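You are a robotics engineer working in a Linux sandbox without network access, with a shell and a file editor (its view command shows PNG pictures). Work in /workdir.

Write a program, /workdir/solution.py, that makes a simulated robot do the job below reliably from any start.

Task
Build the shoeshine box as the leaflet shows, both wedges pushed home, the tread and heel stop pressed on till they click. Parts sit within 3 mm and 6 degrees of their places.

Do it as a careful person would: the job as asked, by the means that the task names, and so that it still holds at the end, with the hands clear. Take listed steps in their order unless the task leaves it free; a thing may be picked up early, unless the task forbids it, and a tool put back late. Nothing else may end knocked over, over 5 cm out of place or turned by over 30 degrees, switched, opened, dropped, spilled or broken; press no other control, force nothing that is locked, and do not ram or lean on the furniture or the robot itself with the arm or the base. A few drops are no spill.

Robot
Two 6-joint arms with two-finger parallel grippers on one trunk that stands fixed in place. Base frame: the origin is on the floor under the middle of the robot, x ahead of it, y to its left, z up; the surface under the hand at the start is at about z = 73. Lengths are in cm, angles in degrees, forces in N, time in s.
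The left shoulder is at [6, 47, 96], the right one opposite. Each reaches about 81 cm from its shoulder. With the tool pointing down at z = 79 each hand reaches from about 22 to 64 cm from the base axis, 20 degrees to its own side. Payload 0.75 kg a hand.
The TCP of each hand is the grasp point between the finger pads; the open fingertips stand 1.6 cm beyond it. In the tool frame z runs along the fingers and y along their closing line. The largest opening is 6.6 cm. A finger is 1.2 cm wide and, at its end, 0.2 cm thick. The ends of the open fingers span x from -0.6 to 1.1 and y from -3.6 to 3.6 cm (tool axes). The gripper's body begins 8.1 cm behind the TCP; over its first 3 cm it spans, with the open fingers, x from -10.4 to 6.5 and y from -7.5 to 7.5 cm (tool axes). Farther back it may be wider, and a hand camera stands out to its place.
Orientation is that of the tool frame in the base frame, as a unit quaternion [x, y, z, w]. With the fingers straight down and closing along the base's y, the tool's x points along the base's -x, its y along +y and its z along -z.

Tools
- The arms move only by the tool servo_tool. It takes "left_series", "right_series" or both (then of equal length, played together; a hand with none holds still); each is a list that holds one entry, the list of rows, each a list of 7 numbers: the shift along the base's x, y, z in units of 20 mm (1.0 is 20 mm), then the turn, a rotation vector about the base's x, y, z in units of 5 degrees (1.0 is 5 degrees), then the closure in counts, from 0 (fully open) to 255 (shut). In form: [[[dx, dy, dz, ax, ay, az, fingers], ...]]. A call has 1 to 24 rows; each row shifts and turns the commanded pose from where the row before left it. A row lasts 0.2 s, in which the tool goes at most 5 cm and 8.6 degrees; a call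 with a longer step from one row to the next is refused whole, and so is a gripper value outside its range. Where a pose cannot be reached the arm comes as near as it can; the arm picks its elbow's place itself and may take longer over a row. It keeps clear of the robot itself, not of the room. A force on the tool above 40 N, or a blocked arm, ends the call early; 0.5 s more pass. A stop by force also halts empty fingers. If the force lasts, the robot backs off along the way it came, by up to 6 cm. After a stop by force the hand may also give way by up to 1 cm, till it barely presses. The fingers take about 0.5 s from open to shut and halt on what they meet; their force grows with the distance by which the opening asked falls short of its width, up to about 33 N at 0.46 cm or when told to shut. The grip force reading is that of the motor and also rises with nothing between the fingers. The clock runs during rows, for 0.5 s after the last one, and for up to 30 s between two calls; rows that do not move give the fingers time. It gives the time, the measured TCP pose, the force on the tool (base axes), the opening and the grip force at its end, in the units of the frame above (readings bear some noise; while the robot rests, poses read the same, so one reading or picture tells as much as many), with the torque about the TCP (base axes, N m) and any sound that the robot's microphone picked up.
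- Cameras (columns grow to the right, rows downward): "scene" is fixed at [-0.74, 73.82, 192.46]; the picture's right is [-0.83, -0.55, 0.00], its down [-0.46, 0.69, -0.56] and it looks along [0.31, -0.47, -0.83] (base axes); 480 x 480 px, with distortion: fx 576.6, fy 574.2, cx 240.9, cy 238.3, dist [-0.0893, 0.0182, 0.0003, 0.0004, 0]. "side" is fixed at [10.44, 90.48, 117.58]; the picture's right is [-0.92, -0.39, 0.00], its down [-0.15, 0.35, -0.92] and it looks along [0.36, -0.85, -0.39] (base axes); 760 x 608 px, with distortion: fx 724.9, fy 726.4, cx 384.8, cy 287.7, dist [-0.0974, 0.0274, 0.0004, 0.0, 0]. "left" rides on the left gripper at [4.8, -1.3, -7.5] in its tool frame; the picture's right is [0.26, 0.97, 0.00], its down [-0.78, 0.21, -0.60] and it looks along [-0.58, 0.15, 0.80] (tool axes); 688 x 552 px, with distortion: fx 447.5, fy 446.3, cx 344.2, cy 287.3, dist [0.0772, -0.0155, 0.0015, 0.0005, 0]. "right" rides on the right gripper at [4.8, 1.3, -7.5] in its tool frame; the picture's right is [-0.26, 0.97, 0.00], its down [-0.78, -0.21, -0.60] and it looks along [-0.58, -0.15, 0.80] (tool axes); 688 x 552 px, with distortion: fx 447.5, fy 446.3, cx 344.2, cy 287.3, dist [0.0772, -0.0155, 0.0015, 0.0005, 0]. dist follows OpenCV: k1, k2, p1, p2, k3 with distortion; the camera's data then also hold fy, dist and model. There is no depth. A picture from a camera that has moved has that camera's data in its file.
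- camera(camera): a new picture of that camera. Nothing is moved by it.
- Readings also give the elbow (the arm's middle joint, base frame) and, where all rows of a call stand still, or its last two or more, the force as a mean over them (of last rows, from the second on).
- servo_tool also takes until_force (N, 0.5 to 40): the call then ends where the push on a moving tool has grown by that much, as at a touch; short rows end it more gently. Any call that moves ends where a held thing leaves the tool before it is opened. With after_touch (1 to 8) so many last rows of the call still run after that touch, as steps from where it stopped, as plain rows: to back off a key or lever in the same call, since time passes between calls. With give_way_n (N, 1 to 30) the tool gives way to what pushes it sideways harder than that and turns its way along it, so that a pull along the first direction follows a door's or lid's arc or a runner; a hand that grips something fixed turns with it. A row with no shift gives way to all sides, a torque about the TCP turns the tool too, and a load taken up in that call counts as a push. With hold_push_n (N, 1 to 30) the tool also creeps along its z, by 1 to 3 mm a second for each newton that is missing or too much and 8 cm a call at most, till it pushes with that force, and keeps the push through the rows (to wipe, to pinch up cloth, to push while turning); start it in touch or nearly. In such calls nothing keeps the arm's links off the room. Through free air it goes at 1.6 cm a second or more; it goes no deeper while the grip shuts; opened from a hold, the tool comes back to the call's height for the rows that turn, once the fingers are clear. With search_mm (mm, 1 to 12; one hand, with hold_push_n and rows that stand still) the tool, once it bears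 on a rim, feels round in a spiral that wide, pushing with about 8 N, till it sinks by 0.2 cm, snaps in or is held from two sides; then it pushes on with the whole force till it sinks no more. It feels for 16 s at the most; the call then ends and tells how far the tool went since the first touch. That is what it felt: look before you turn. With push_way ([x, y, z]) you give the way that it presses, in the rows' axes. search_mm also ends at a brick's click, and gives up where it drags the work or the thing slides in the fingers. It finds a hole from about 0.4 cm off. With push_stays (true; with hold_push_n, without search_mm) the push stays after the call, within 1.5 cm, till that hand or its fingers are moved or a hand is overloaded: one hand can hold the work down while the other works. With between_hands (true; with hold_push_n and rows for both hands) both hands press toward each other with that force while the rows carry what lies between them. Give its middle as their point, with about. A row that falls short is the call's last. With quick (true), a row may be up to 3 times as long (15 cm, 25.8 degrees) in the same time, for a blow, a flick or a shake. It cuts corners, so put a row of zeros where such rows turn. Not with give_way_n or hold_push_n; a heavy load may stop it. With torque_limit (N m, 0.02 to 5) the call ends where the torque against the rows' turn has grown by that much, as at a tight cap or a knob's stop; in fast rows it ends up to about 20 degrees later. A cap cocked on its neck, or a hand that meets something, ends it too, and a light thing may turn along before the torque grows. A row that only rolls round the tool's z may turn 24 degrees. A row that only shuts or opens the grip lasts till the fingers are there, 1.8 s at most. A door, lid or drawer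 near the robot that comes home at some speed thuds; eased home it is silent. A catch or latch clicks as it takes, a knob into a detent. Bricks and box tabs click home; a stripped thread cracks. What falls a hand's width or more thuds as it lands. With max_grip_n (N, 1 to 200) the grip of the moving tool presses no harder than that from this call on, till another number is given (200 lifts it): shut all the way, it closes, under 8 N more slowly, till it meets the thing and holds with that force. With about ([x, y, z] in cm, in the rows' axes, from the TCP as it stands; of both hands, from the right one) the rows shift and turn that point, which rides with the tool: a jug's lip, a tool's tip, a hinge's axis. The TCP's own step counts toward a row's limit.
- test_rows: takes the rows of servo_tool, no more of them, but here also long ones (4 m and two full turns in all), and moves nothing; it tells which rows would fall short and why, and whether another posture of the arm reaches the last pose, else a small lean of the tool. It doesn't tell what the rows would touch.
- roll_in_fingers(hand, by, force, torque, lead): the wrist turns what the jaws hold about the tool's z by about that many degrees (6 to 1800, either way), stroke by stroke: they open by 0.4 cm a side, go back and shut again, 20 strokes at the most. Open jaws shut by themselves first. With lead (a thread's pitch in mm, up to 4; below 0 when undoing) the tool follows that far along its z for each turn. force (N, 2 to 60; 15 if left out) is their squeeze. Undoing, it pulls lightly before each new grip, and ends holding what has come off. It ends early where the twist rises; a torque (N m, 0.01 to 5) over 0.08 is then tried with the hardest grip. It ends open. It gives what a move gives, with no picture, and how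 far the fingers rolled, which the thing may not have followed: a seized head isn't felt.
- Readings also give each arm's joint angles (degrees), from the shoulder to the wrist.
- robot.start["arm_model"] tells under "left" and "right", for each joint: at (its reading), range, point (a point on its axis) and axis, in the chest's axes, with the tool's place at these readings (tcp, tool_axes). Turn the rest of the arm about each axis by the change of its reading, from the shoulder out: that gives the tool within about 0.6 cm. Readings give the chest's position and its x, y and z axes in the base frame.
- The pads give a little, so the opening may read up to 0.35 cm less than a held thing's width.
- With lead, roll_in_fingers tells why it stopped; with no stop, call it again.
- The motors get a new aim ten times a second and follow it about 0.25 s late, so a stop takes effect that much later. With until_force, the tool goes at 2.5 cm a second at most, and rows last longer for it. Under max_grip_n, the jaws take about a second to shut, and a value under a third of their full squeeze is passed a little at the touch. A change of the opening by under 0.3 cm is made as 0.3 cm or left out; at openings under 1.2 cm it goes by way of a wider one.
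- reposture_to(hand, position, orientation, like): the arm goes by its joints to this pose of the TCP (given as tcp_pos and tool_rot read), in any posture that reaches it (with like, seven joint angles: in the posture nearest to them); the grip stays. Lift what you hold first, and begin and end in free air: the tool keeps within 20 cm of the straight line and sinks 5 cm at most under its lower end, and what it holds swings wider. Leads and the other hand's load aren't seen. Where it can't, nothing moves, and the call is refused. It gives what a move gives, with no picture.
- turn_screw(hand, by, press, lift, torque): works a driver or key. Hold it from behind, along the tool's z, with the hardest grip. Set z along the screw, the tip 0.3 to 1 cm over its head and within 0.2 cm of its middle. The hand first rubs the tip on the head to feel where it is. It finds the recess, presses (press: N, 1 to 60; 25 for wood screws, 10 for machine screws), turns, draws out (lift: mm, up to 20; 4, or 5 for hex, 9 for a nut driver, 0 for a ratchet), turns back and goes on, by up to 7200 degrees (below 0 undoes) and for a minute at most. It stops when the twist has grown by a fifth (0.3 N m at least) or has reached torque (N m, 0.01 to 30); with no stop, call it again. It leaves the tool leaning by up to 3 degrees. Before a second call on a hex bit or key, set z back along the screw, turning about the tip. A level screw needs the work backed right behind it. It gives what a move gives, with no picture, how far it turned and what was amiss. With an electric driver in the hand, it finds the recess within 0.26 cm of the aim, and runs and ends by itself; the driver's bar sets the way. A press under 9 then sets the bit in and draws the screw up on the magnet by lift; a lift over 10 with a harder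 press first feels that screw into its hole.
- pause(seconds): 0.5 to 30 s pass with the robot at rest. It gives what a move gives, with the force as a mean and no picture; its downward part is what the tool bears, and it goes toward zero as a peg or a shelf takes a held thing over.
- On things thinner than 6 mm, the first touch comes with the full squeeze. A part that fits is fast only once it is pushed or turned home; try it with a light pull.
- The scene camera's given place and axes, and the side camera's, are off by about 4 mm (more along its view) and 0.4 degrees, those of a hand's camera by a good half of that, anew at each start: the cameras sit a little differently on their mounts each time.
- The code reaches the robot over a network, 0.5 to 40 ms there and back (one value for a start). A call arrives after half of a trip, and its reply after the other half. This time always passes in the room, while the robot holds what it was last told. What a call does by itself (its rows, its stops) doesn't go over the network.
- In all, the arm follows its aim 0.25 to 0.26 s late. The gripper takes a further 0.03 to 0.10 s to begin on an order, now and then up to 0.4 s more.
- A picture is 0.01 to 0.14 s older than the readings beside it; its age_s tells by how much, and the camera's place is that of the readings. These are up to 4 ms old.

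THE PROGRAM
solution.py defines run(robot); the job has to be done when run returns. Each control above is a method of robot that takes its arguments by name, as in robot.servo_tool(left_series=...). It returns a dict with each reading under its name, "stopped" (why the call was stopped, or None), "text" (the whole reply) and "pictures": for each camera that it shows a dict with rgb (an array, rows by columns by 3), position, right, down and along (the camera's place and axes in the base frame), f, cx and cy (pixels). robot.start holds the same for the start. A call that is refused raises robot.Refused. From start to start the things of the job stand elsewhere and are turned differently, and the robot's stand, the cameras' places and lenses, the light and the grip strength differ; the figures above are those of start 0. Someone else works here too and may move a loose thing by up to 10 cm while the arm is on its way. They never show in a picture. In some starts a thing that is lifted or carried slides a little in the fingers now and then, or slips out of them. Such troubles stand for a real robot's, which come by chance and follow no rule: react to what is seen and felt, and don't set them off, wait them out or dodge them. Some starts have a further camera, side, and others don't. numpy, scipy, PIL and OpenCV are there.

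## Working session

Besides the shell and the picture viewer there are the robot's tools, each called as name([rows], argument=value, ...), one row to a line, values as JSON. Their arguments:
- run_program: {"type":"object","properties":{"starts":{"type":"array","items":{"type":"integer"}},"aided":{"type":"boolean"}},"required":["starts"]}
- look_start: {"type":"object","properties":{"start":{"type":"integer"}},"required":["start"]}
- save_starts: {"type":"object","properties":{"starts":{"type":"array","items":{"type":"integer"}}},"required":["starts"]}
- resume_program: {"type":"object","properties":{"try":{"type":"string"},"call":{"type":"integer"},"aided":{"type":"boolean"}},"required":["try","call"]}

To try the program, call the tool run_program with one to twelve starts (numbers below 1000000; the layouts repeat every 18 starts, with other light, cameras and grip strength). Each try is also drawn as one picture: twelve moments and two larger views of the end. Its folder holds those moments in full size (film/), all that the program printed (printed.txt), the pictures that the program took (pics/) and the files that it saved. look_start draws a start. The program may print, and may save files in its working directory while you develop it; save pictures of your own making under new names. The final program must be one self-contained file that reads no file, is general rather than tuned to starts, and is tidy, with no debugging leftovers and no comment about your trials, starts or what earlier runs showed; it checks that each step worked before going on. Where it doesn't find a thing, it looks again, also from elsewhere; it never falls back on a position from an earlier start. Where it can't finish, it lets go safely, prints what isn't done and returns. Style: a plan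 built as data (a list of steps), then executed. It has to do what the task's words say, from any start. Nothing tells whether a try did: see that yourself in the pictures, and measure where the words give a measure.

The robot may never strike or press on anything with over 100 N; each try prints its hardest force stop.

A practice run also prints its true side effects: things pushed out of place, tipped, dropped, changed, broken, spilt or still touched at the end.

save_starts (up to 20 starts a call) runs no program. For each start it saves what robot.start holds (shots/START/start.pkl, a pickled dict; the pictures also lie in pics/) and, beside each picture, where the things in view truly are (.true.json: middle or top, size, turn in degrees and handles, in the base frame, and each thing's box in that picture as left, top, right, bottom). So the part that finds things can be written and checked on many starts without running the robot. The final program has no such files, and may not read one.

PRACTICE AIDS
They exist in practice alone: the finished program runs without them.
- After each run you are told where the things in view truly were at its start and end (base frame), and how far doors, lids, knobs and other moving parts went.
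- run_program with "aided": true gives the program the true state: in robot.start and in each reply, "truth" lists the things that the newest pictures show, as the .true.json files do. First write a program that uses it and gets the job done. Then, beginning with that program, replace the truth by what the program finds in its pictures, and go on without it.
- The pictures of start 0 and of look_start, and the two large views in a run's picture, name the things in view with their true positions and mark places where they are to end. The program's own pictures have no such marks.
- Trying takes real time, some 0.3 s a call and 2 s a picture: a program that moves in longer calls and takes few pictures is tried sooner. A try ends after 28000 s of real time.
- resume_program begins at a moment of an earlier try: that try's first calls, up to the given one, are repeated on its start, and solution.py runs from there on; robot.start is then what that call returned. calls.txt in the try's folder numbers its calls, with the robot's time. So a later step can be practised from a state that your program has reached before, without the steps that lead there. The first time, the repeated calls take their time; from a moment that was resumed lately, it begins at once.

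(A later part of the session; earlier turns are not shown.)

```bash
cd /workdir; cat src/20_vision.py src/30_motion.py
```

```text
# ---------------------------------------------------------------- pictures

VIEW_SPREAD = np.array([0.03] * 3 + [0.08] * 3)
STAND = Thing(PLATFORM, frame())


class View:
    """One picture of a hand camera, with the joint readings and openings of both arms."""

    def __init__(self, side, picture, readings, calibration):
        self.side, self.readings, self.rgb = side, readings, picture["rgb"]
        self.matrix = np.array([[picture["f"], 0, picture["cx"]], [0, picture["fy"], picture["cy"]], [0, 0, 1]])
        self.dist = np.array(picture["dist"], float)
        axes = Rotation.from_matrix(np.c_[picture["right"], picture["down"], picture["along"]]).as_matrix()
        self.mount = inverse(Linkage(side).forward(readings[side][0])) @ frame(axes, picture["position"])
        self.drift = {}
        self.calibrate(calibration)

    def imagined(self, readings, calibration):
        """The view that this camera would have at other readings."""
        view = copy.copy(self)
        view.readings, view.drift = readings, {}
        view.calibrate(calibration)
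        return view

    def calibrate(self, calibration):
        self.arms = {side: Posture(calibration[side], *reading) for side, reading in self.readings.items()}
        self.pose = self.arms[self.side].tool @ self.mount @ calibration[self.side].lens

    @property
    def eye(self):
        return self.pose[:3, 3]

    def levers(self):
        """How the camera shifts and turns with the faults of both arms."""
        arm = self.arms[self.side]
        return np.hstack([arm.linkage.levers(arm.q, self.pose) * (side == self.side) for side in SIDES])

    def project(self, points):
        """Pixels, and whether they lie in the picture."""
        p = carry(inverse(self.pose), points)
        x, y = (np.clip(p[..., k] / np.maximum(p[..., 2], 0.1), -1.3, 1.3) for k in (0, 1))
        k1, k2, p1, p2, k3 = self.dist
        r = x * x + y * y
        gain = 1 + r * (k1 + r * (k2 + r * k3))
        u = self.matrix[0, 0] * (x * gain + 2 * p1 * x * y + p2 * (r + 2 * x * x)) + self.matrix[0, 2]
        v = self.matrix[1, 1] * (y * gain + p1 * (r + 2 * y * y) + 2 * p2 * x * y) + self.matrix[1, 2]
        rows, columns = self.rgb.shape[:2]
        return np.stack([u, v], -1), (p[..., 2] > 2) & (u > 3) & (u < columns - 4) & (v > 3) & (v < rows - 4)

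    def rays(self, pixels):
        flat = cv2.undistortPoints(np.array(pixels, float)[:, None], self.matrix, self.dist)[:, 0]
        return np.c_[flat, np.ones(len(flat))]

    def shows(self, points, things=()):
        """Which points are in the picture and hidden neither by the robot nor by the things."""
        shown = self.project(points)[1]
        for side, arm in self.arms.items():
            shown[shown] = ~arm.hides(self.eye, points[shown], side == self.side)
        for thing in [STAND, *things]:
            rays, centre = points[shown] - self.eye, thing.middle - self.eye
            near = shown.copy()
            near[shown] = np.linalg.norm(np.cross(unit(rays), centre), axis=1) < thing.kind.reach
            back = inverse(thing.pose)
            for prism in thing.kind.prisms if near.any() else ():
                shown[near] &= ~prism.hides(carry(back, self.eye), carry(back, points[near]))
        return shown

    @cached_property
    def open_pixels(self):
        """A mask of the picture that leaves out the robot."""
        rows, columns = self.rgb.shape[:2]
        grid = np.stack(np.meshgrid(np.arange(4, columns, 8), np.arange(4, rows, 8)), -1)
        points = carry(self.pose, self.rays(grid.reshape(-1, 2)) * 200)
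        hidden = STAND.kind.prisms[0].hides(self.eye, points)
        for side, arm in self.arms.items():
            hidden |= arm.hides(self.eye, points, side == self.side)
        hidden = cv2.dilate(hidden.reshape(grid.shape[:2]).astype(np.uint8), np.ones((3, 3)))
        return cv2.resize(1 - hidden, (columns, rows), interpolation=cv2.INTER_NEAREST)


def sample(image, pixels):
    pixels = np.asarray(pixels, np.float32)
    flat = pixels.reshape(-1, pixels.shape[-2], 2)
    values = cv2.remap(image, flat, None, cv2.INTER_LINEAR, borderMode=cv2.BORDER_REPLICATE)
    return values.reshape(pixels.shape[:-1] + image.shape[2:])


def linkages(faults):
    return {side: Linkage(side, fault) for side, fault in zip(SIDES, np.reshape(faults, (2, -1)))}


def matched_spots(views):
    """Rows of two views' numbers and their rays to a spot that both show."""
    finder, spots = cv2.SIFT_create(1200, contrastThreshold=0.008, edgeThreshold=8), []
    for view in views:
        grey = cv2.GaussianBlur(cv2.cvtColor(view.rgb, cv2.COLOR_RGB2GRAY), (0, 0), 0.8)
        keys, marks = finder.detectAndCompute(grey, view.open_pixels)
        rays = view.rays([np.array(key.pt) - 0.25 for key in keys])
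        ways = rays @ view.pose[:3, :3].T
        ground = view.eye + ways * ((TABLE - view.eye[2]) / np.minimum(ways[:, 2:], -0.05))
        spots.append((rays, np.sqrt(marks / marks.sum(1, keepdims=True)), ground))
    pairs = []
    for i, j in itertools.combinations(range(len(views)), 2):
        (rays_i, marks_i, ground_i), (rays_j, marks_j, ground_j) = spots[i], spots[j]
        if np.linalg.norm(np.median(ground_i, 0) - np.median(ground_j, 0)) > 40:
            continue
        alike = marks_i @ marks_j.T
        own, best = np.arange(len(alike)), alike.argmax(1)
        first, mutual = alike[own, best], alike.argmax(0)[best] == own
        alike[own, best] = 0
        good = mutual & (1 - first < 0.6 * (1 - alike.max(1))) & (np.linalg.norm(ground_i - ground_j[best], axis=1) < 18)
        pairs += [np.r_[i, j, rays_i[k], rays_j[best[k]]] for k in own[good][np.argsort(-first[good])][:60]]
    if len(pairs) < 100:
        raise Trouble("the pictures have too little in common")
    return np.array(pairs)


def meetings(poses, pairs):
    """Where the rays of matched spots meet, by what angle they miss each other, and the sine of their angle."""
    first, second = pairs[:, :2].T.astype(int)
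    a, b = (np.einsum("nij,nj->ni", poses[k, :3, :3], pairs[:, c:c + 3]) for k, c in ((first, 2), (second, 5)))
    base = poses[second, :3, 3] - poses[first, :3, 3]
    across_a, across_b, normal = np.cross(base, b), np.cross(base, a), np.cross(a, b)
    points = poses[first, :3, 3] + a * ((across_a * normal).sum(1) / (normal ** 2).sum(1))[:, None]
    miss = (a * across_a).sum(1) / np.sqrt((across_a ** 2 + across_b ** 2).sum(1))
    return points, miss, np.linalg.norm(np.cross(unit(a), unit(b)), axis=1)


def calibrate_by_texture(views, pairs):
    """The linkages of both arms that make the rays to matched spots meet."""
    left = np.array([view.side == "left" for view in views])[:, None, None]
    q, mounts = np.array([view.readings[view.side][0] for view in views]), np.array([view.mount for view in views])

    def misses(faults, scale):
        poses = np.where(left, *(linkage.forward(q) @ mounts @ linkage.lens for linkage in linkages(faults).values()))
        miss = views[0].matrix[0, 0] * meetings(poses, pairs)[1]
        return np.r_[0.5 * np.sign(miss) * np.sqrt(np.log1p((miss / scale) ** 2)), faults]

    faults = np.zeros(2 * len(FAULTS))
    for scale in (12, 3, 1):
        faults = least_squares(misses, faults, args=(scale,), max_nfev=8).x
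    return linkages(faults)


# ---------------------------------------------------------------- fitting shapes to edges

PEAKS = 4


def spread(pose=frame(), shift=(0.1, 0.1, 0.1), tilt=(0.5, 0.5, 0.5)):
    """A matrix that maps six unit errors to a twist, with the given sizes along the axes of a pose."""
    return np.kron(np.eye(2), pose[:3, :3]) * np.r_[shift, tilt]


def lying(shift, yaw, lift=0.05, tilt=0.2):
    return spread(frame(), (shift, shift, lift), (tilt, tilt, yaw))


@dataclass(eq=False)
class Group:
    """Things that are fitted as one rigid body. The fit fills in how well the pictures bear them out."""
    things: list
    spread: np.ndarray
    pivot: np.ndarray = None
    support: float = 0.0
    seen: float = 0.0


def outline(view, thing, things, most):
    """Points of the thing's edges that the view shows, their directions, and their weights."""
    if thing in view.drift:
        then = Thing(thing.kind, view.drift[thing] @ thing.pose)
        thing, things = then, [then if other is thing else other for other in things]
    rows = thing.kind.edges
    eye = carry(inverse(thing.pose), view.eye)
    sight = unit(eye - rows[:, :3])
    facing = np.stack([(rows[:, k:k + 3] * sight).sum(1) for k in (6, 9)])
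    rim = (facing[0] > 0) != (facing[1] > 0)
    kept = rim | ((rows[:, 14] > 0) & (facing.min(0) > 0.1))
    rows, sight, rim = rows[kept], sight[kept], rim[kept]
    outward, across = unit(rows[:, 6:9] + rows[:, 9:12]), np.cross(rows[:, 3:6], sight)
    across_unit = unit(across) * np.sign((across * outward).sum(1, keepdims=True))
    points = carry(thing.pose, rows[:, :3] + across_unit * rows[:, 13:14])
    pixels = rows[:, 12] * np.linalg.norm(across, axis=1) * view.matrix[0, 0] / np.linalg.norm(points - view.eye, axis=1)
    probes = points + 0.04 * outward @ thing.pose[:3, :3].T
    shown = np.flatnonzero(view.shows(probes, things) & (probes[:, 2] > TABLE - 0.1))
    stride = len(shown) // most + 1
    shown = shown[::stride]
    weight = np.minimum(pixels[shown] * stride / 4, 1) * np.where(rim[shown], 1, 0.5)
    return points[shown], rows[shown, 3:6] @ thing.pose[:3, :3].T, weight


def edge_peaks(image, pixels, normals, width):
    """Offsets along each normal of the strongest edges that run across it, and their strengths from 0 to 1."""
    steps = np.arange(-width - 1, width + 1.1, 0.5)
    tangents = normals[:, ::-1] * (1, -1)
    line = pixels[:, None] + steps[:, None] * normals[:, None]
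    left, middle, right = (sample(image, line + k * tangents[:, None]) for k in (-1.2, 0, 1.2))
    profile = (left + middle + right) / 3
    across = ((profile[:, 2:] - profile[:, :-2]) ** 2).sum(-1)
    along = ((left - right)[:, 1:-1] ** 2).sum(-1) / 2.4 ** 2
    slope = np.sqrt(across)
    before, here, after = slope[:, :-2], slope[:, 1:-1], slope[:, 2:]
    clean = np.maximum(across - 5 * along - 3, 0)[:, 1:-1] ** 0.5
    strength = np.where((here > before) & (here >= after), clean / (clean + 5), 0)
    offset = steps[2:-2] + 0.25 * (after - before) / np.maximum(2 * here - before - after, 1e-6)
    order = np.argsort(-strength, 1)[:, :PEAKS]
    strength = np.take_along_axis(strength, order, 1)
    return np.where(strength > 0, np.take_along_axis(offset, order, 1), 99), strength


class Evidence:
    """For edge points of the groups in all views: where edges lie near them, and how the unknowns move them."""

    def __init__(self, views, groups, things, view_spreads, width, most):
        columns = 6 * (len(groups) + len(views))
        parts = []
        for v, view in enumerate(views):
            found = [(g, *outline(view, thing, things, most)) for g, group in enumerate(groups) for thing in group.things]
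            owner = np.concatenate([np.full(len(f[1]), f[0]) for f in found])
            points, ways, weight = (np.concatenate([f[k] for f in found]) for k in (1, 2, 3))
            if len(points) == 0:
                continue
            pixels = view.project(points)[0]
            flow = np.stack([view.project(points + 0.01 * axis)[0] - pixels for axis in (X, Y, Z)], -1) * 100
            normals = unit(np.einsum("nij,nj->ni", flow, ways))[:, ::-1] * (1, -1)
            pull = np.einsum("ni,nij->nj", normals, flow)
            pivots = np.array([group.pivot for group in groups])[owner]
            of_group, of_view = (np.c_[pull, np.radians(np.cross(points - p, pull))] for p in (pivots, view.eye))
            of_group = np.einsum("ni,nij->nj", of_group, np.array([group.spread for group in groups])[owner])
            image = cv2.GaussianBlur(view.rgb.astype(np.float32), (0, 0), 0.6)
            parts.append((owner, np.full(len(owner), len(groups) + v), of_group, -of_view @ view_spreads[v], weight,
                          *edge_peaks(image, pixels, normals, width)))
        if not parts:
            parts = [(np.zeros(0, int),) * 2 + (np.zeros((0, 6)),) * 2 + (np.zeros(0),) + (np.zeros((0, PEAKS)),) * 2]
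        self.group, self.view, self.of_group, self.of_view, self.weight, self.offset, self.strength = (
            np.concatenate(column) for column in zip(*parts))
        self.columns = columns

    def moved(self, x):
        return (self.of_group * x[self.group]).sum(1) + (self.of_view * x[self.view]).sum(1)

    def match(self, moved, blur, rows=slice(None)):
        """For each point, the miss to the edge that suits it best, and how well that one suits."""
        miss = self.offset[rows] - moved[..., None]
        suits = self.strength[rows] / (1 + (miss / blur) ** 2) ** 2
        best = suits.argmax(-1)[..., None]
        return np.take_along_axis(miss, best, -1)[..., 0], np.take_along_axis(suits, best, -1)[..., 0]

    def search(self, x, block, blur, random):
        """Tries many values for the six unknowns of one group or view, polishes the best and keeps the winner."""
        rows = np.flatnonzero((self.group == block) | (self.view == block))
        rows = rows[::len(rows) // 400 + 1]
        if len(rows) < 8:
            return
        lever = np.where(self.group[rows, None] == block, self.of_group[rows], self.of_view[rows]).astype(np.float32)
        rest, weight = self.moved(x)[rows] - lever @ x[block], self.weight[rows]
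        loose = np.linalg.norm(lever, axis=0) > 0.7 * np.sqrt(len(rows))
        if not loose.any():
            return

        def scores(tries, width):
            return self.match(rest + tries @ lever.T, width, rows)[1] @ weight - 0.01 * weight.sum() * (tries ** 2).sum(1)

        tries = np.vstack([x[block], np.where(loose, random.normal(0, 1.1, (60 * loose.sum() ** 2, 6)), x[block])])
        tries = np.vstack([tries[:1], tries[np.argsort(-scores(tries, 2 * blur))[:12]]])
        for width in blur * np.array([2, 2, 1.5, 1.5, 1, 1]):
            miss, suits = self.match(rest + tries @ lever.T, width, rows)
            weighted = (suits * weight / width ** 2)[..., None] * lever
            normal = np.swapaxes(weighted, 1, 2) @ lever + np.eye(6)
            tries = tries + np.linalg.solve(normal, (np.einsum("tni,tn->ti", weighted, miss) - tries)[..., None])[..., 0]
        x[block] = tries[scores(tries, blur).argmax()]

    def normal_equations(self, x, blur):
        miss, suits = self.match(self.moved(x), blur)
        weight = suits * self.weight / blur ** 2 / 2
        normal, right = np.zeros((self.columns, self.columns)), np.zeros(self.columns)
        pair = self.group * self.columns + self.view
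        for key in np.unique(pair):
            rows = pair == key
            index = np.r_[6 * (key // self.columns) + np.arange(6), 6 * (key % self.columns) + np.arange(6)]
            lever = np.c_[self.of_group[rows], self.of_view[rows]]
            normal[np.ix_(index, index)] += (lever.T * weight[rows]) @ lever
            right[index] += (lever.T * weight[rows]) @ miss[rows]
        return normal, right


def fit(views, groups, things, width=12, view_spread=1.0, calibration=None, most=200):
    """Moves the groups, and a little the cameras, till the things' edges lie on edges in the pictures.

    With a calibration, that one is refined as well.
    """
    random, count = np.random.default_rng(0), len(groups)
    view_spreads = [np.diag(VIEW_SPREAD * s) for s in np.broadcast_to(view_spread, len(views))]
    for group in groups:
        if group.pivot is None:
            group.pivot = np.mean([thing.middle for thing in group.things], 0)
    prior = np.eye(6 * (count + len(views)))
    if calibration:
        levers = np.vstack([np.zeros((6 * count, 2 * len(FAULTS)))]
                           + [np.linalg.solve(scale, view.levers() / 2) for view, scale in zip(views, view_spreads)])
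        prior = np.linalg.inv(prior + levers @ levers.T)
    total = np.zeros((count + len(views), 6))
    for reach, blurs in ((width, (2.5, 2, 1.5, 1.2, 1)), (4, (1.2, 1, 0.8, 0.8, 0.8))):
        evidence = Evidence(views, groups, things, view_spreads, reach, most)
        x = np.zeros_like(total)
        for block in [*range(len(x)), *range(count)] if reach > 4 else ():
            evidence.search(x, block, 1.2, random)
        for blur in blurs:
            normal, right = evidence.normal_equations(x, blur)
            x += np.linalg.solve(normal + prior, right - prior @ (total + x).ravel()).reshape(-1, 6)
        total += x
        for group, step in zip(groups, x):
            twist = group.spread @ step
            motion = nudged(frame(place=group.pivot), twist) @ frame(place=-group.pivot)
            group.pivot = group.pivot + twist[:3]
            for thing in group.things:
                thing.pose = motion @ thing.pose
        for view, scale, step in zip(views, view_spreads, x[count:]):
            view.pose = nudged(view.pose, scale @ step)
    miss, suits = evidence.match(evidence.moved(x), 1.5)
    for g, group in enumerate(groups):
        weight = evidence.weight * (evidence.group == g)
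        group.seen = weight.sum()
        group.support = weight @ np.minimum(suits * 1.5, 1) / max(group.seen, 1)
    if calibration:
        faults = np.concatenate([linkage.fault for linkage in calibration.values()])
        calibration.update(linkages(faults + levers.T @ prior @ total.ravel() / 2))


def grain(image):
    """For each pixel, the direction of the edge through it as a vector of twice its angle, short for a faint edge."""
    dx, dy = (cv2.Sobel(image, cv2.CV_32F, *order) / 8 for order in ((1, 0), (0, 1)))
    xx, yy, xy = (dx * dx).sum(-1), (dy * dy).sum(-1), (dx * dy).sum(-1)
    return np.dstack([yy - xx, -2 * xy]) / (xx + yy + 9)[..., None]


def scan(views, group, things, count=3):
    """The few best motions, of many within the group's spread, for bringing its outline onto edges."""
    random, shown = np.random.default_rng(0), []
    pivot = np.mean([thing.middle for thing in group.things], 0) if group.pivot is None else group.pivot
    for view in views:
        lines = zip(*(outline(view, thing, things, 70 // len(group.things)) for thing in group.things))
        points, ways, weight = (np.concatenate(column) for column in lines)
        if len(points) > 3:
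            edges = grain(cv2.GaussianBlur(view.rgb.astype(np.float32), (0, 0), 1)) * view.open_pixels[..., None]
            shown.append((view, points, ways, weight, edges, view.matrix[0, 0] / np.linalg.norm(view.eye - pivot)))
    if not shown:
        return []

    def scores(tries, blur):
        moves, total = motions(tries @ group.spread.T, pivot), 0
        for view, points, ways, weight, edges, scale in shown:
            pixels, inside = view.project(carry(moves, points))
            dx, dy = np.moveaxis(unit(view.project(carry(moves, points + 0.05 * ways))[0] - pixels), -1, 0)
            seen = sample(cv2.GaussianBlur(edges, (0, 0), blur * scale), pixels)
            total = total + ((seen[..., 0] * (dx * dx - dy * dy) + seen[..., 1] * 2 * dx * dy) * inside) @ weight
        return total

    sizes = np.linalg.norm(group.spread, axis=0) * np.repeat([1, np.radians(group.things[0].kind.reach)], 3)
    tries = random.uniform(-1, 1, (2500, 6))
    ranked, best = tries[np.argsort(-scores(tries, 0.28))], []
    while len(ranked) and len(best) < 10:
        best.append(ranked[0])
        ranked = ranked[np.abs((ranked - ranked[0]) * sizes).max(1) > 0.7]
    for blur in (0.22, 0.15, 0.1, 0.08):
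        steps = random.normal(0, 1, (len(best), 40, 6)) * np.minimum(blur / sizes, 0.3)
        tries = np.array(best)[:, None] + steps * (np.arange(40) > 0)[:, None]
        found = scores(tries.reshape(-1, 6), blur).reshape(len(best), -1)
        best, found = tries[np.arange(len(best)), found.argmax(1)], found.max(1)
    kept = []
    for k in np.argsort(-found):
        if found[k] > 0.6 * found.max() and all(np.abs((best[k] - other) * sizes).max() > 0.4 for other in kept):
            kept.append(best[k])
    return motions(np.reshape(kept[:count], (-1, 6)) @ group.spread.T, pivot)


# ---------------------------------------------------------------- driving the soft arms

SAG = np.array([(0.05, -0.36, 0.04, 0, -0.05, 0), (0, 1.74, 0.85, 2.3, 1.8, 0)])
FRICTION = np.array([(0.08, 0.07, 0.31, 0.08, 0.12, 0.08), (0, 0.84, 0.14, 0, 0, 0)])
STIFFNESS = np.array([1.25, 6.8, 8.0, 1.05, 2.0, 0.5])
WIDEST = 6.6
ROW_UNITS = np.array([2, 2, 2, 5, 5, 5])


class Arm:
    """What is known of one arm: its readings, the pose it was last told, and what it holds."""

    def __init__(self, side, calibration):
        self.side, self.calibration, self.nominal = side, calibration, Linkage(side)
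        self.q = self.opening = self.aim = self.held = self.grasp = self.grip = self.squeezed = None
        self.closure, self.trim, self.adrift = 0, np.zeros(6), True

    @property
    def linkage(self):
        return self.calibration[self.side]

    @property
    def tool(self):
        return self.linkage.forward(self.q)

    @property
    def slipped(self):
        return self.opening < max(self.squeezed - 0.7, self.squeezed / 2)

    @property
    def hold(self):
        """The grasp with which the part is truly held."""
        return replace(self.grip, pose=inverse(self.grasp))

    def solve(self, tool):
        return self.linkage.solve(tool)

    def read(self, reply):
        rotation = Rotation.from_quat(reply[self.side + "_tool_rot"]).as_matrix()
        self.q = self.nominal.solve(frame(rotation, reply[self.side + "_tcp_pos"]))
        joints = np.delete(reply[self.side + "_joint angles"], 2)
        if not np.abs(self.q - joints).max() < 0.3:
            self.q = joints
        self.opening = reply[self.side + "_opening"]
        if self.held:
            self.held.pose = self.tool @ self.grasp

    def aim_for(self, q, way=0.0):
        """The pose to ask for, so that joints that are going this way (-1 to 1 each) come to read q."""
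        load = -self.nominal.twists(q, carry(self.nominal.forward(q), -12 * Z))[2]
        lag = SAG[0] + SAG[1] * load - way * (FRICTION[0] + FRICTION[1] * np.abs(load)) + self.trim
        return self.nominal.forward(q - lag)

    def aim_to_push(self, tool, force):
        """The pose to ask for, so that the fingertips push with a force while the tool stands in a pose."""
        q = self.solve(tool)
        torques = np.degrees(self.linkage.twists(q, carry(tool, TIP * Z))[:3]).T @ force / 100
        return self.aim_for(q + torques / STIFFNESS, np.clip((self.solve(shifted(tool, unit(force))) - q) / 0.4, -1, 1))

    def aims_along(self, path, dwell):
        """Aims for a path of joint angles that make up for sag and friction, and then rest on its end."""
        way, aims = np.zeros(6), []
        for step, q in zip(np.diff(np.vstack([self.q, path]), axis=0), path):
            way = np.clip(way + step / 0.2, -1, 1)
            aims.append(self.aim_for(q, way))
        return aims + aims[-1:] * dwell + [self.aim_for(path[-1])]

    def rows_to(self, aims):
        rows = []
        for aim in aims:
            for pose in between(self.aim, aim, 4.8, 8.3):
                rows.append([*(twist_to(self.aim, pose) / ROW_UNITS).tolist(), self.closure])
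                self.aim = pose
        return rows


class Rig:
    """The robot's controls, with the readings kept up to date."""

    def __init__(self, robot):
        self.robot = robot
        self.calibration = {side: Linkage(side) for side in SIDES}
        self.arms = {side: Arm(side, self.calibration) for side in SIDES}
        self.reply, self.snaps = robot.start, 0
        for arm in self.arms.values():
            arm.read(robot.start)
            arm.aim = arm.aim_for(arm.q)

    def other(self, arm):
        return next(a for a in self.arms.values() if a is not arm)

    def call(self, control, **arguments):
        try:
            self.reply = getattr(self.robot, control)(**arguments)
        except self.robot.Refused as refusal:
            raise Trouble(f"{control} was refused: {refusal}") from refusal
        for arm in self.arms.values():
            arm.read(self.reply)
        self.snaps += str(self.reply.get("heard")).count("snap")
        note("  heard", self.reply["heard"]) if self.reply.get("heard") else None
        return self.reply

    def picture(self, arm):
        picture = self.robot.camera(camera=arm.side)["pictures"][arm.side]
        return View(arm.side, picture, {a.side: (a.q, a.opening) for a in self.arms.values()}, self.calibration)

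    def play(self, aims, **options):
        """Sends each arm through its aims. Returns why it was cut short, if it was."""
        series = {arm: arm.rows_to(poses) for arm, poses in aims.items()}
        count = max(map(len, series.values()))
        for arm, rows in series.items():
            rows += [[0] * 6 + [arm.closure]] * (count - len(rows))
        for first in range(0, count, 24):
            reply = self.call("servo_tool", **{f"{arm.side}_series": [rows[first:first + 24]]
                                               for arm, rows in series.items()}, **options)
            short = reply["stopped"] or next((key for key in reply if "out of reach" in key), None)
            if short:
                for arm in series:
                    arm.aim, arm.adrift = arm.nominal.forward(arm.q), True
                return short
        return None

    def anchor(self, arm):
        """Makes the pose that the arm was last told known exactly."""
        aim = arm.aim_for(arm.q)
        self.call("reposture_to", hand=arm.side, position=aim[:3, 3].tolist(),
                  orientation=Rotation.from_matrix(aim[:3, :3]).as_quat().tolist())
        arm.aim, arm.adrift = aim, False

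    def follow(self, arm, path, dwell=0):
        """Goes along a path of joint angles on which nothing should stop the arm."""
        short = self.play({arm: arm.aims_along(path, dwell)})
        if short:
            raise Trouble(f"the {arm.side} arm stopped: {short}")

    def line(self, arm, goal, step=1.0, start=None):
        """Joint angles along the straight way of the tool to a goal."""
        path = arm.solve(between(arm.tool if start is None else start, goal, step, 3 * step))
        if np.isnan(path).any():
            raise Trouble(f"the {arm.side} arm is too short")
        return path

    def slide(self, arm, goal, step=1.0):
        self.follow(arm, self.line(arm, goal, step), dwell=2)

    def settle(self, arm, goal, point=None, within=(0.1, 0.1, 0.15), step=1.0, tries=5):
        """Slides to a goal in free air, and corrects till a point that rides with the tool is where it should be."""
        local = np.zeros(3) if point is None else carry(inverse(arm.tool), point)
        for _ in range(tries):
            self.slide(arm, goal, step)
            arm.trim += 0.45 * np.clip(arm.q - arm.solve(goal), -1, 1)
            if (np.abs(carry(arm.tool, local) - carry(goal, local)) < within).all():
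                return

    def grip(self, arm, opening):
        closure = int(np.clip(round(255 * (1 - opening / WIDEST)), 0, 255))
        if closure != arm.closure:
            arm.closure = closure
            self.play({arm: [arm.aim] * 2})
```

```bash
cd /workdir; cat src/25_finding.py
```

```text
# ---------------------------------------------------------------- finding things anywhere on the table

CELL, MAP_CORNER, MAP_SIZE = 0.3, np.array([14.0, -70.0, TABLE - 0.15]), (230, 430, 90)
HUES = {"red": (-12, 17, 0.25, 9), "brown": (15, 43, 0.09, 0.55), "tan": (42, 67, 0.22, 0.85), "brass": (66, 95, 0.3, 9)}
SHADES = {"black": (-2.2, -0.55), "bare": (-0.55, 9)}


def cells_of(points):
    return np.round((points[..., :2] - MAP_CORNER[:2]) / CELL).astype(np.int32)


def band(value, low, high, soft):
    return np.clip(np.minimum(value - low, high - value) / soft + 0.5, 0, 1)


def whites(views):
    """The colour that the grey table has in each camera."""
    grid = np.array(list(itertools.product(range(26, 58, 2), range(-38, 50, 2), [TABLE])))
    seen = {side: np.vstack([sample(view.rgb, view.project(grid)[0])[view.shows(grid)] + 1.0
                             for view in views if view.side == side]) for side in SIDES}
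    return {side: np.median(rgb / rgb[:, 1:2], 0) for side, rgb in seen.items()}


def coloured(view, colour, white):
    """How surely each pixel has a colour; for grey, the logarithm of its brightness."""
    rgb = np.log(cv2.GaussianBlur(view.rgb.astype(np.float32), (0, 0), 1) / white.astype(np.float32) + 5)
    warm, yellow = rgb[..., 0] - rgb[..., 1], rgb[..., 1] - rgb[..., 2]
    hue, saturation, light = np.degrees(np.arctan2(yellow, warm)), np.hypot(warm, yellow), rgb[..., 1]
    if colour == "grey":
        return light
    if colour in SHADES:
        return band(saturation, -1, 0.15, 0.05) * band(light - np.percentile(light[::4, ::4], 70), *SHADES[colour], 0.15)
    low, high, pale, deep = HUES[colour]
    sure = band(hue, low, high, 6) * band(saturation, pale, deep, pale / 2.5)
    return cv2.morphologyEx(sure, cv2.MORPH_CLOSE, np.ones((17, 17))) if colour == "brass" else sure


class Atlas:
    """What many views say of one colour, laid over each other at each height above the table."""

    def __init__(self, views, colour, white, known=()):
        self.views, self.layers, self.levels = views, [], {}
        for view in views:
            rows, columns = view.rgb.shape[:2]
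            downward = -view.pose[2, :3] @ np.linalg.inv(view.matrix)
            steep = downward[0] * np.arange(columns) + downward[1] * np.arange(rows)[:, None] + downward[2]
            weight = view.open_pixels * np.clip(steep - 0.2, 0, 0.5).astype(np.float32)
            for thing in known:
                if thing.kind.colour == colour and view.project(thing.skin)[1].any():
                    shade = cv2.convexHull(view.project(thing.skin)[0].astype(np.int32))
                    cv2.fillConvexPoly(weight, shade, 0)
                    cv2.polylines(weight, [shade], True, 0, 9)
            layer = np.dstack([coloured(view, colour, white[view.side]), weight]).astype(np.float32)
            self.layers.append(cv2.undistort(layer, view.matrix, view.dist))

    def from_above(self, height):
        """Each view's value and weight as they fall on a level plane."""
        plane = np.array([(CELL, 0, MAP_CORNER[0]), (0, CELL, MAP_CORNER[1]), (0, 0, height), (0, 0, 1)])
        for view, layer in zip(self.views, self.layers):
            warped = cv2.warpPerspective(layer, view.matrix @ inverse(view.pose)[:3] @ plane, MAP_SIZE[:2],
                                         flags=cv2.INTER_LINEAR | cv2.WARP_INVERSE_MAP)
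            yield warped[..., 0], warped[..., 1]

    def level(self, k):
        if k not in self.levels:
            total, weights = np.zeros((2, MAP_SIZE[1], MAP_SIZE[0]), np.float32)
            for value, weight in self.from_above(MAP_CORNER[2] + k * CELL):
                total, weights = total + value * weight, weights + weight
            self.levels[k] = total / (weights + 0.25)
        return self.levels[k]

    def at(self, points):
        cells = np.round((points - MAP_CORNER) / CELL).astype(int).clip(0, np.subtract(MAP_SIZE, 1))
        used = np.bincount(cells[..., 2].ravel()) > 0
        stack = np.stack([self.level(k) for k in np.flatnonzero(used)])
        return stack[(np.cumsum(used) - 1)[cells[..., 2]], cells[..., 1], cells[..., 0]]


def distinct(poses, scores, half, count):
    """The best of the poses in which a box with these half sizes lies in clearly different ways."""
    axes = poses[:, :3, :3]
    marks = np.c_[poses[:, :3, 3], ((axes * half) @ np.swapaxes(axes, 1, 2)).reshape(-1, 9)]
    scores, kept = scores.copy(), []
    while len(kept) < count and np.isfinite(scores.max()):
        kept.append(scores.argmax())
        scores[np.abs(marks - marks[kept[-1]]).max(1) < 1.5] = -np.inf
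    return kept


def hunt_by_colour(atlas, things, free, heights):
    """Motions that bring the things, as one body, onto their colour, each with its score.

    The body turns about the vertical; a free one may also rise and tilt.
    """
    random = np.random.default_rng(0)
    skin = np.vstack([thing.skin for thing in things])
    low, high = skin.min(0), skin.max(0)
    points = random.uniform(low - (1.3, 1.3, 0), high + (1.3, 1.3, 0), (6000, 3))
    depth = np.min([thing.distance(points) for thing in things], 0)
    middle = (low + high) / 2 * (1, 1, 0) + np.median(points[depth < 0, 2]) * Z
    inside, around = (points[m][:50] - middle for m in (depth < -0.15, (depth > 0.7) & (depth < 1.3)))
    size = np.linalg.norm(inside, axis=1).max()

    def scores(poses):
        return atlas.at(carry(poses, inside)).mean(-1) - 0.8 * atlas.at(carry(poses, around)).mean(-1)

    tries = []
    for height in np.minimum(middle[2] + np.array(heights), TABLE + 25):
        level = atlas.level(round((height - MAP_CORNER[2]) / CELL))
        cells = np.argwhere(level > 0.6 * min(level.max(), 0.6))[:, ::-1]
        if len(cells):
            turns = turn(Z, random.uniform(0, 360, 8000))
            places = MAP_CORNER[:2] + CELL * random.choice(cells, 8000) - (turns @ random.choice(inside, 8000)[..., None])[:, :2, 0]
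            tries.append(frame(turns, np.c_[places, np.full(8000, height)]))
    if not tries:
        return []
    poses = np.vstack(tries)
    poses = poses[distinct(poses, scores(poses), (high - low) / 2, 16)]
    for step in np.geomspace(0.8, 0.1, 10):
        twists = random.normal(0, step, (len(poses), 60, 6)) * (1, 1, 0.5 * free, 0.7 * free / size, 0.7 * free / size, 1 / size)
        twists[:, 0] = 0
        turns = Rotation.from_rotvec(twists[..., 3:].reshape(-1, 3)).as_matrix().reshape(len(poses), -1, 3, 3)
        near = frame(turns @ poses[:, None, :3, :3], poses[:, None, :3, 3] + twists[..., :3])
        sunk = np.maximum(TABLE - carry(near, inside)[..., 2].min(-1), 0)
        poses = near[np.arange(len(poses)), (scores(near) - sunk - 0.1 * (1 - near[..., 2, 2])).argmax(1)]
    found = scores(poses)
    return [(poses[k] @ frame(place=-middle), found[k]) for k in distinct(poses, found, (high - low) / 2, 6)]


def hunt_by_outline(atlas, thing, known, height):
    """Motions that bring the top outline of a flat grey thing onto edges that all views agree on."""
    prism = thing.kind.prisms[0]
    total, weights = np.zeros(MAP_SIZE[1::-1] + (2,), np.float32), 0.25
    for value, weight in atlas.from_above(TABLE + height + prism.high):
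        dx, dy = (cv2.Sobel(value, cv2.CV_32F, *order) / 8 for order in ((1, 0), (0, 1)))
        weight = cv2.erode(weight, np.ones((3, 3)))
        total += np.dstack([dx * dx - dy * dy, 2 * dx * dy]) * (weight / (dx * dx + dy * dy + 0.03 ** 2))[..., None]
        weights = weights + weight
    total = cv2.GaussianBlur(total / weights[..., None], (0, 0), 0.8)
    for other in known:
        if other.skin[:, 2].max() > TABLE + height + 0.6:
            shade = cv2.convexHull(cells_of(other.skin))
            cv2.polylines(cv2.fillConvexPoly(total, shade, (0, 0)), [shade], True, (0, 0), 3)
    rows = prism.edges()
    rows = rows[(rows[:, 2] == prism.high) & (np.abs(rows[:, 5]) < 0.5)]
    half, poses, scores = int(thing.kind.reach / CELL) + 2, [], []
    padded = cv2.copyMakeBorder(total, half, half, half, half, cv2.BORDER_CONSTANT)
    for yaw in np.arange(0, 360, 3):
        cells = np.round(carry(at(yaw=yaw), rows[:, :3])[:, :2] / CELL).astype(int) + half
        double = 2 * (np.arctan2(rows[:, 7], rows[:, 6]) + np.radians(yaw))
        pattern = np.zeros((2 * half + 1, 2 * half + 1, 2), np.float32)
        np.add.at(pattern, (cells[:, 1], cells[:, 0]), np.c_[np.cos(double), np.sin(double)] * rows[:, 12:13])
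        match = cv2.matchTemplate(padded, pattern, cv2.TM_CCORR) / rows[:, 12].sum()
        _, best, _, cell = cv2.minMaxLoc(match)
        poses.append(at(*(MAP_CORNER[:2] + CELL * np.array(cell)), TABLE + height, yaw))
        scores.append(best)
    poses, scores = np.array(poses), np.array(scores)
    return [(poses[k] @ inverse(thing.pose), 2 * scores[k]) for k in distinct(poses, scores, thing.kind.half, 4)]


def nearest_views(views, things, others, count=8):
    """The views that show the things largest."""
    points = np.vstack([thing.skin[::len(thing.kind.skin) // 12 + 1] for thing in things])
    sizes = np.array([view.shows(points, others).mean() / np.linalg.norm(view.eye - points.mean(0)) for view in views])
    return [views[k] for k in np.argsort(-sizes)[:count] if sizes[k] > 0]


def in_plain_view(views, thing, things):
    points, others = thing.skin[::len(thing.kind.skin) // 30 + 1], [other for other in things if other is not thing]
    return sum(view.shows(points, others).mean() > 0.5 for view in views) > 1


def footing(thing, others):
    """How far a thing floats over the table and the other things; below zero, how far it sinks into them."""
    skin = thing.skin
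    return min([skin[:, 2].min() - TABLE] + [other.distance(skin).min() for other in others])


def tried(views, things, known, lift, tilt, free):
    """Fits a guess to the edges in the views, and says how believable it is then."""
    shaped = [thing for thing in things if thing.kind.colour]
    views, before = [copy.copy(view) for view in nearest_views(views, shaped, known)], shaped[0].pose
    if len(views) < 2:
        return 0.0
    swing = min(25 / shaped[0].kind.reach, 8)
    for scale in (1, 0.4):
        group = Group(shaped, lying(0.3, swing, lift, tilt * swing) * scale)
        fit(views, [group], known + things, 12, view_spread=0.7, most=70)
    for thing in things[len(shaped):]:
        thing.pose = shaped[0].pose @ inverse(before) @ thing.pose
    shown = np.mean([len(nearest_views(views, [thing], known)) > 1 for thing in shaped])
    return group.support * shown - (0.5 * max(abs(footing(things[0], known)) - 0.15, 0) if free else 0)


def guesses(views, body, motion, middle, known, free):
    """Poses worth a try for a body that was roughly found, each with how free it is to rise and to tilt."""
    level = at(*carry(motion, middle)[:2], yaw=heading(motion)) @ at(*-middle[:2])
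    for flip in (frame(), at(*middle[:2], yaw=180) @ at(*-middle[:2])):
        yield level @ flip, 0.15, 0.05
        if free:
            lowest = max(carry(motion, middle)[2] - middle[2] - 2, 0)
            lift = next((z for z in np.arange(lowest, 30, 0.1) if abs(footing(
                Thing(body[0].kind, at(z=z) @ level @ flip @ body[0].pose), known)) < 0.06), 0)
            if lift > 0.4:
                yield at(z=lift) @ level @ flip, 0.15, 0.05
            yield motion @ flip, 0.25, 1.0
    if free and body[0].kind.reach > 5:
        things = moved(body, motion)
        wide = spread(things[0].pose, (0.8, 0.8, 0.8), (14, 4, 4))
        for better in scan(nearest_views(views, things, known, 5), Group(things, wide), known + things, 2):
            yield better @ motion, 0.25, 1.0


def moved(things, motion):
    return [replace(thing, pose=motion @ thing.pose) for thing in things]


def racked(thing, known):
    return thing.pose[2, 2] > 0.98 and abs(thing.skin[:, 2].min() - TABLE - 0.8) < 0.4 and any(
        other.kind is RACK and other.distance(thing.skin).min() < 0.3 for other in known)


def near_hint(views, hint, known, free):
    """Looks for a body where it was last seen, and round about. Returns how believable the best try is, and that."""
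    kind, best = hint[0].kind, moved(hint, frame())
    belief = tried(views, best, known, 0.1, 0.3 if free else 0.05, free)
    note("   hint", kind.name, belief, best[0].middle - hint[0].middle)
    if belief < 0.62 and kind.reach > 4:
        in_slot = racked(hint[0], known)
        wide = spread(hint[0].pose, (9, 0.2, 0.1), (3, 0.5, 1)) if in_slot else lying(3.2, 14)
        for motion in scan(nearest_views(views, hint, known, 5), Group(hint, wide), known + hint):
            things = moved(hint, motion)
            belief, best = max((belief, best), (tried(views, things, known, 0.1, 0.3 if free else 0.05, free), things),
                               key=lambda pair: pair[0])
        note("   scan", kind.name, in_slot, belief, best[0].middle - hint[0].middle)
    return belief, best


def anywhere(views, atlas, bodies, known, free, heights):
    """Looks for any of the bodies all over the table. Returns how believable the best try is, and that."""
    kind, most, best, options = bodies[0][0].kind, 0.0, None, []
    middles = [np.mean([thing.middle for thing in body if thing.kind.colour == kind.colour], 0) for body in bodies]
    for rank, body in enumerate(bodies):
        alike = [thing for thing in body if thing.kind.colour == kind.colour]
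        found = (sum((hunt_by_outline(atlas, body[0], known, height) for height in heights), [])
                 if kind.colour == "grey" else hunt_by_colour(atlas, alike, free, heights))
        options += [(score, carry(motion, middles[rank]), rank, motion) for motion, score in found if score > 0.15]
    options.sort(key=lambda option: -option[0])
    for tries in range(6):
        if not options or (tries and most > 0.64):
            break
        top, place = options[0][:2]
        here = {option[2]: option[3] for option in options[::-1]
                if np.linalg.norm((option[1] - place)[:2]) < 1.5 and option[0] > 0.7 * top}
        options = [option for option in options if np.linalg.norm((option[1] - place)[:2]) >= 1.5]
        for rank in sorted(here):
            for motion, lift, tilt in guesses(views, bodies[rank], here[rank], middles[rank], known, free):
                things = moved(bodies[rank], motion)
                belief = tried(views, things, known, lift, tilt, free) - 0.03 * (rank > 0) - 0.03 * tilt
                if belief > most:
                    most, best = belief, things
                if most > 0.85:
                    return most, best
    return most, best


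def lying_ways(kind, rolls=None):
    return [[Thing(kind, kind.resting(turn(X, roll)))] for roll in rolls or kind.rolls]


def find(views, white, bodies, known, free=False, hint=None, wrong=()):
    """Finds one of the bodies (lists of things, the likeliest first) and returns it where it is, or None.

    A hint is the body where it was last seen. A free body may lie on others, or lean on them.
    Things that were wrongly taken for it are passed over.
    """
    kind = bodies[0][0].kind
    doubtful, sure = (0.45, 0.8) if kind.reach < 4 else (0.52, 0.62)
    tries = [near_hint(views, hint, known, free)] if hint else []
    if hint and tries[0][0] > sure:
        return tries[0][1]
    atlas = Atlas(views, kind.colour, white, [*known, *wrong] if kind.colour != "grey" else ())
    tries = [(belief + 0.07, things) for belief, things in tries]
    tries.append(anywhere(views, atlas, bodies, known, free, [0, 1.4] if free else [0]))
    if free and max(belief for belief, _ in tries) < doubtful + 0.1:
        tops = np.unique([round(thing.skin[:, 2].max() - TABLE) for thing in known if thing.kind.reach > 5])
        leaning = lying_ways(kind, (30, 60, 120, 150)) if kind.reach > 5 and kind.colour != "grey" else []
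        for ways, heights in ((leaning, [0]), (bodies, tops[(tops > 2) & (tops < 23)])):
            if len(ways) and len(heights):
                belief, things = anywhere(views, atlas, ways, known, free, heights)
                tries.append((belief - 0.04, things))
    belief, best = max(tries, key=lambda pair: pair[0])
    note("   found", kind.name, np.array([t[0] for t in tries]), best and best[0].middle, best and best[0].pose[2, :3])
    return best if belief > doubtful else None


def table_plan(things, usable=None):
    """A function that tells how far points lie, seen from above, from the things and from what is not usable."""
    free = np.ones(MAP_SIZE[1::-1], np.uint8) if usable is None else usable.copy()
    for thing in things:
        cv2.fillConvexPoly(free, cv2.convexHull(cells_of(thing.skin)), 0)
    gaps = (cv2.distanceTransform(free, cv2.DIST_L2, 5) - cv2.distanceTransform(1 - free, cv2.DIST_L2, 5)) * CELL

    def gap(points):
        cells = cells_of(points).clip(0, np.subtract(MAP_SIZE[:2], 1))
        return gaps[cells[..., 1], cells[..., 0]]

    return gap


class Surroundings:
    """Which part of the table top is there for the work, and the room taken by whatever else stands about."""

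    CORNER, SIZE = np.array([0, -90, TABLE]), (110, 180, 50)

    def __init__(self, views, pairs, things, white):
        kit = np.vstack([thing.skin for thing in things])
        bare, nearest = Atlas(views, "bare", white).level(0), cells_of(kit)[:, 0].min()
        right, left = cells_of(np.array([(0, -25), (0, 30)]))[:, 1]
        edge = np.flatnonzero(np.r_[0, np.percentile(bare[right:left, :nearest], 65, axis=0)] < 0.5)[-1]
        end = np.flatnonzero(np.r_[0, np.percentile(bare[:right, edge + 8:edge + 80], 65, axis=1)] < 0.5)[-1]
        self.edge = MAP_CORNER[0] + edge * CELL
        rim = cv2.convexHull(cells_of(np.vstack([kit, kit * Y + self.edge * X])))
        self.top = cv2.fillConvexPoly(np.zeros(MAP_SIZE[1::-1], np.uint8), rim, 1)
        inside = table_plan([], self.top)
        self.top = cv2.dilate(self.top, np.ones((9, 9)))
        self.top[:end + 1] = self.top[:, :edge] = 0

        points, miss, sine = meetings(np.array([view.pose for view in views]), pairs)
        points = points[(np.abs(miss) < 0.003) & (sine > 0.12) & (points[:, 2] > TABLE + 1) & (points[:, 0] > 22)]
        points = points[cKDTree(points).query_ball_point(points, 0.5, return_length=True) > 2]
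        points = points[(np.min([thing.distance(points) for thing in things], 0) > 1.5) & (inside(points) < 5)]
        grid = np.stack(np.meshgrid(*map(np.arange, self.SIZE[:2]), indexing="ij"), -1)
        height = np.minimum(0.9 * (-inside(grid + self.CORNER[:2]) - 7), 12)
        height[:19] = -1
        cells = np.round(points - self.CORNER).astype(int)
        cells = cells[((cells >= 0) & (cells < self.SIZE)).all(1)]
        np.maximum.at(height, (cells[:, 0], cells[:, 1]), cells[:, 2])
        self.field = (distance_transform_edt(np.arange(self.SIZE[2]) > height[..., None]) - 1.5).astype(np.float32)

    def distance(self, points):
        cells = np.round(points - self.CORNER).astype(int).clip(0, np.subtract(self.SIZE, 1))
        return self.field[cells[..., 0], cells[..., 1], cells[..., 2]]
```

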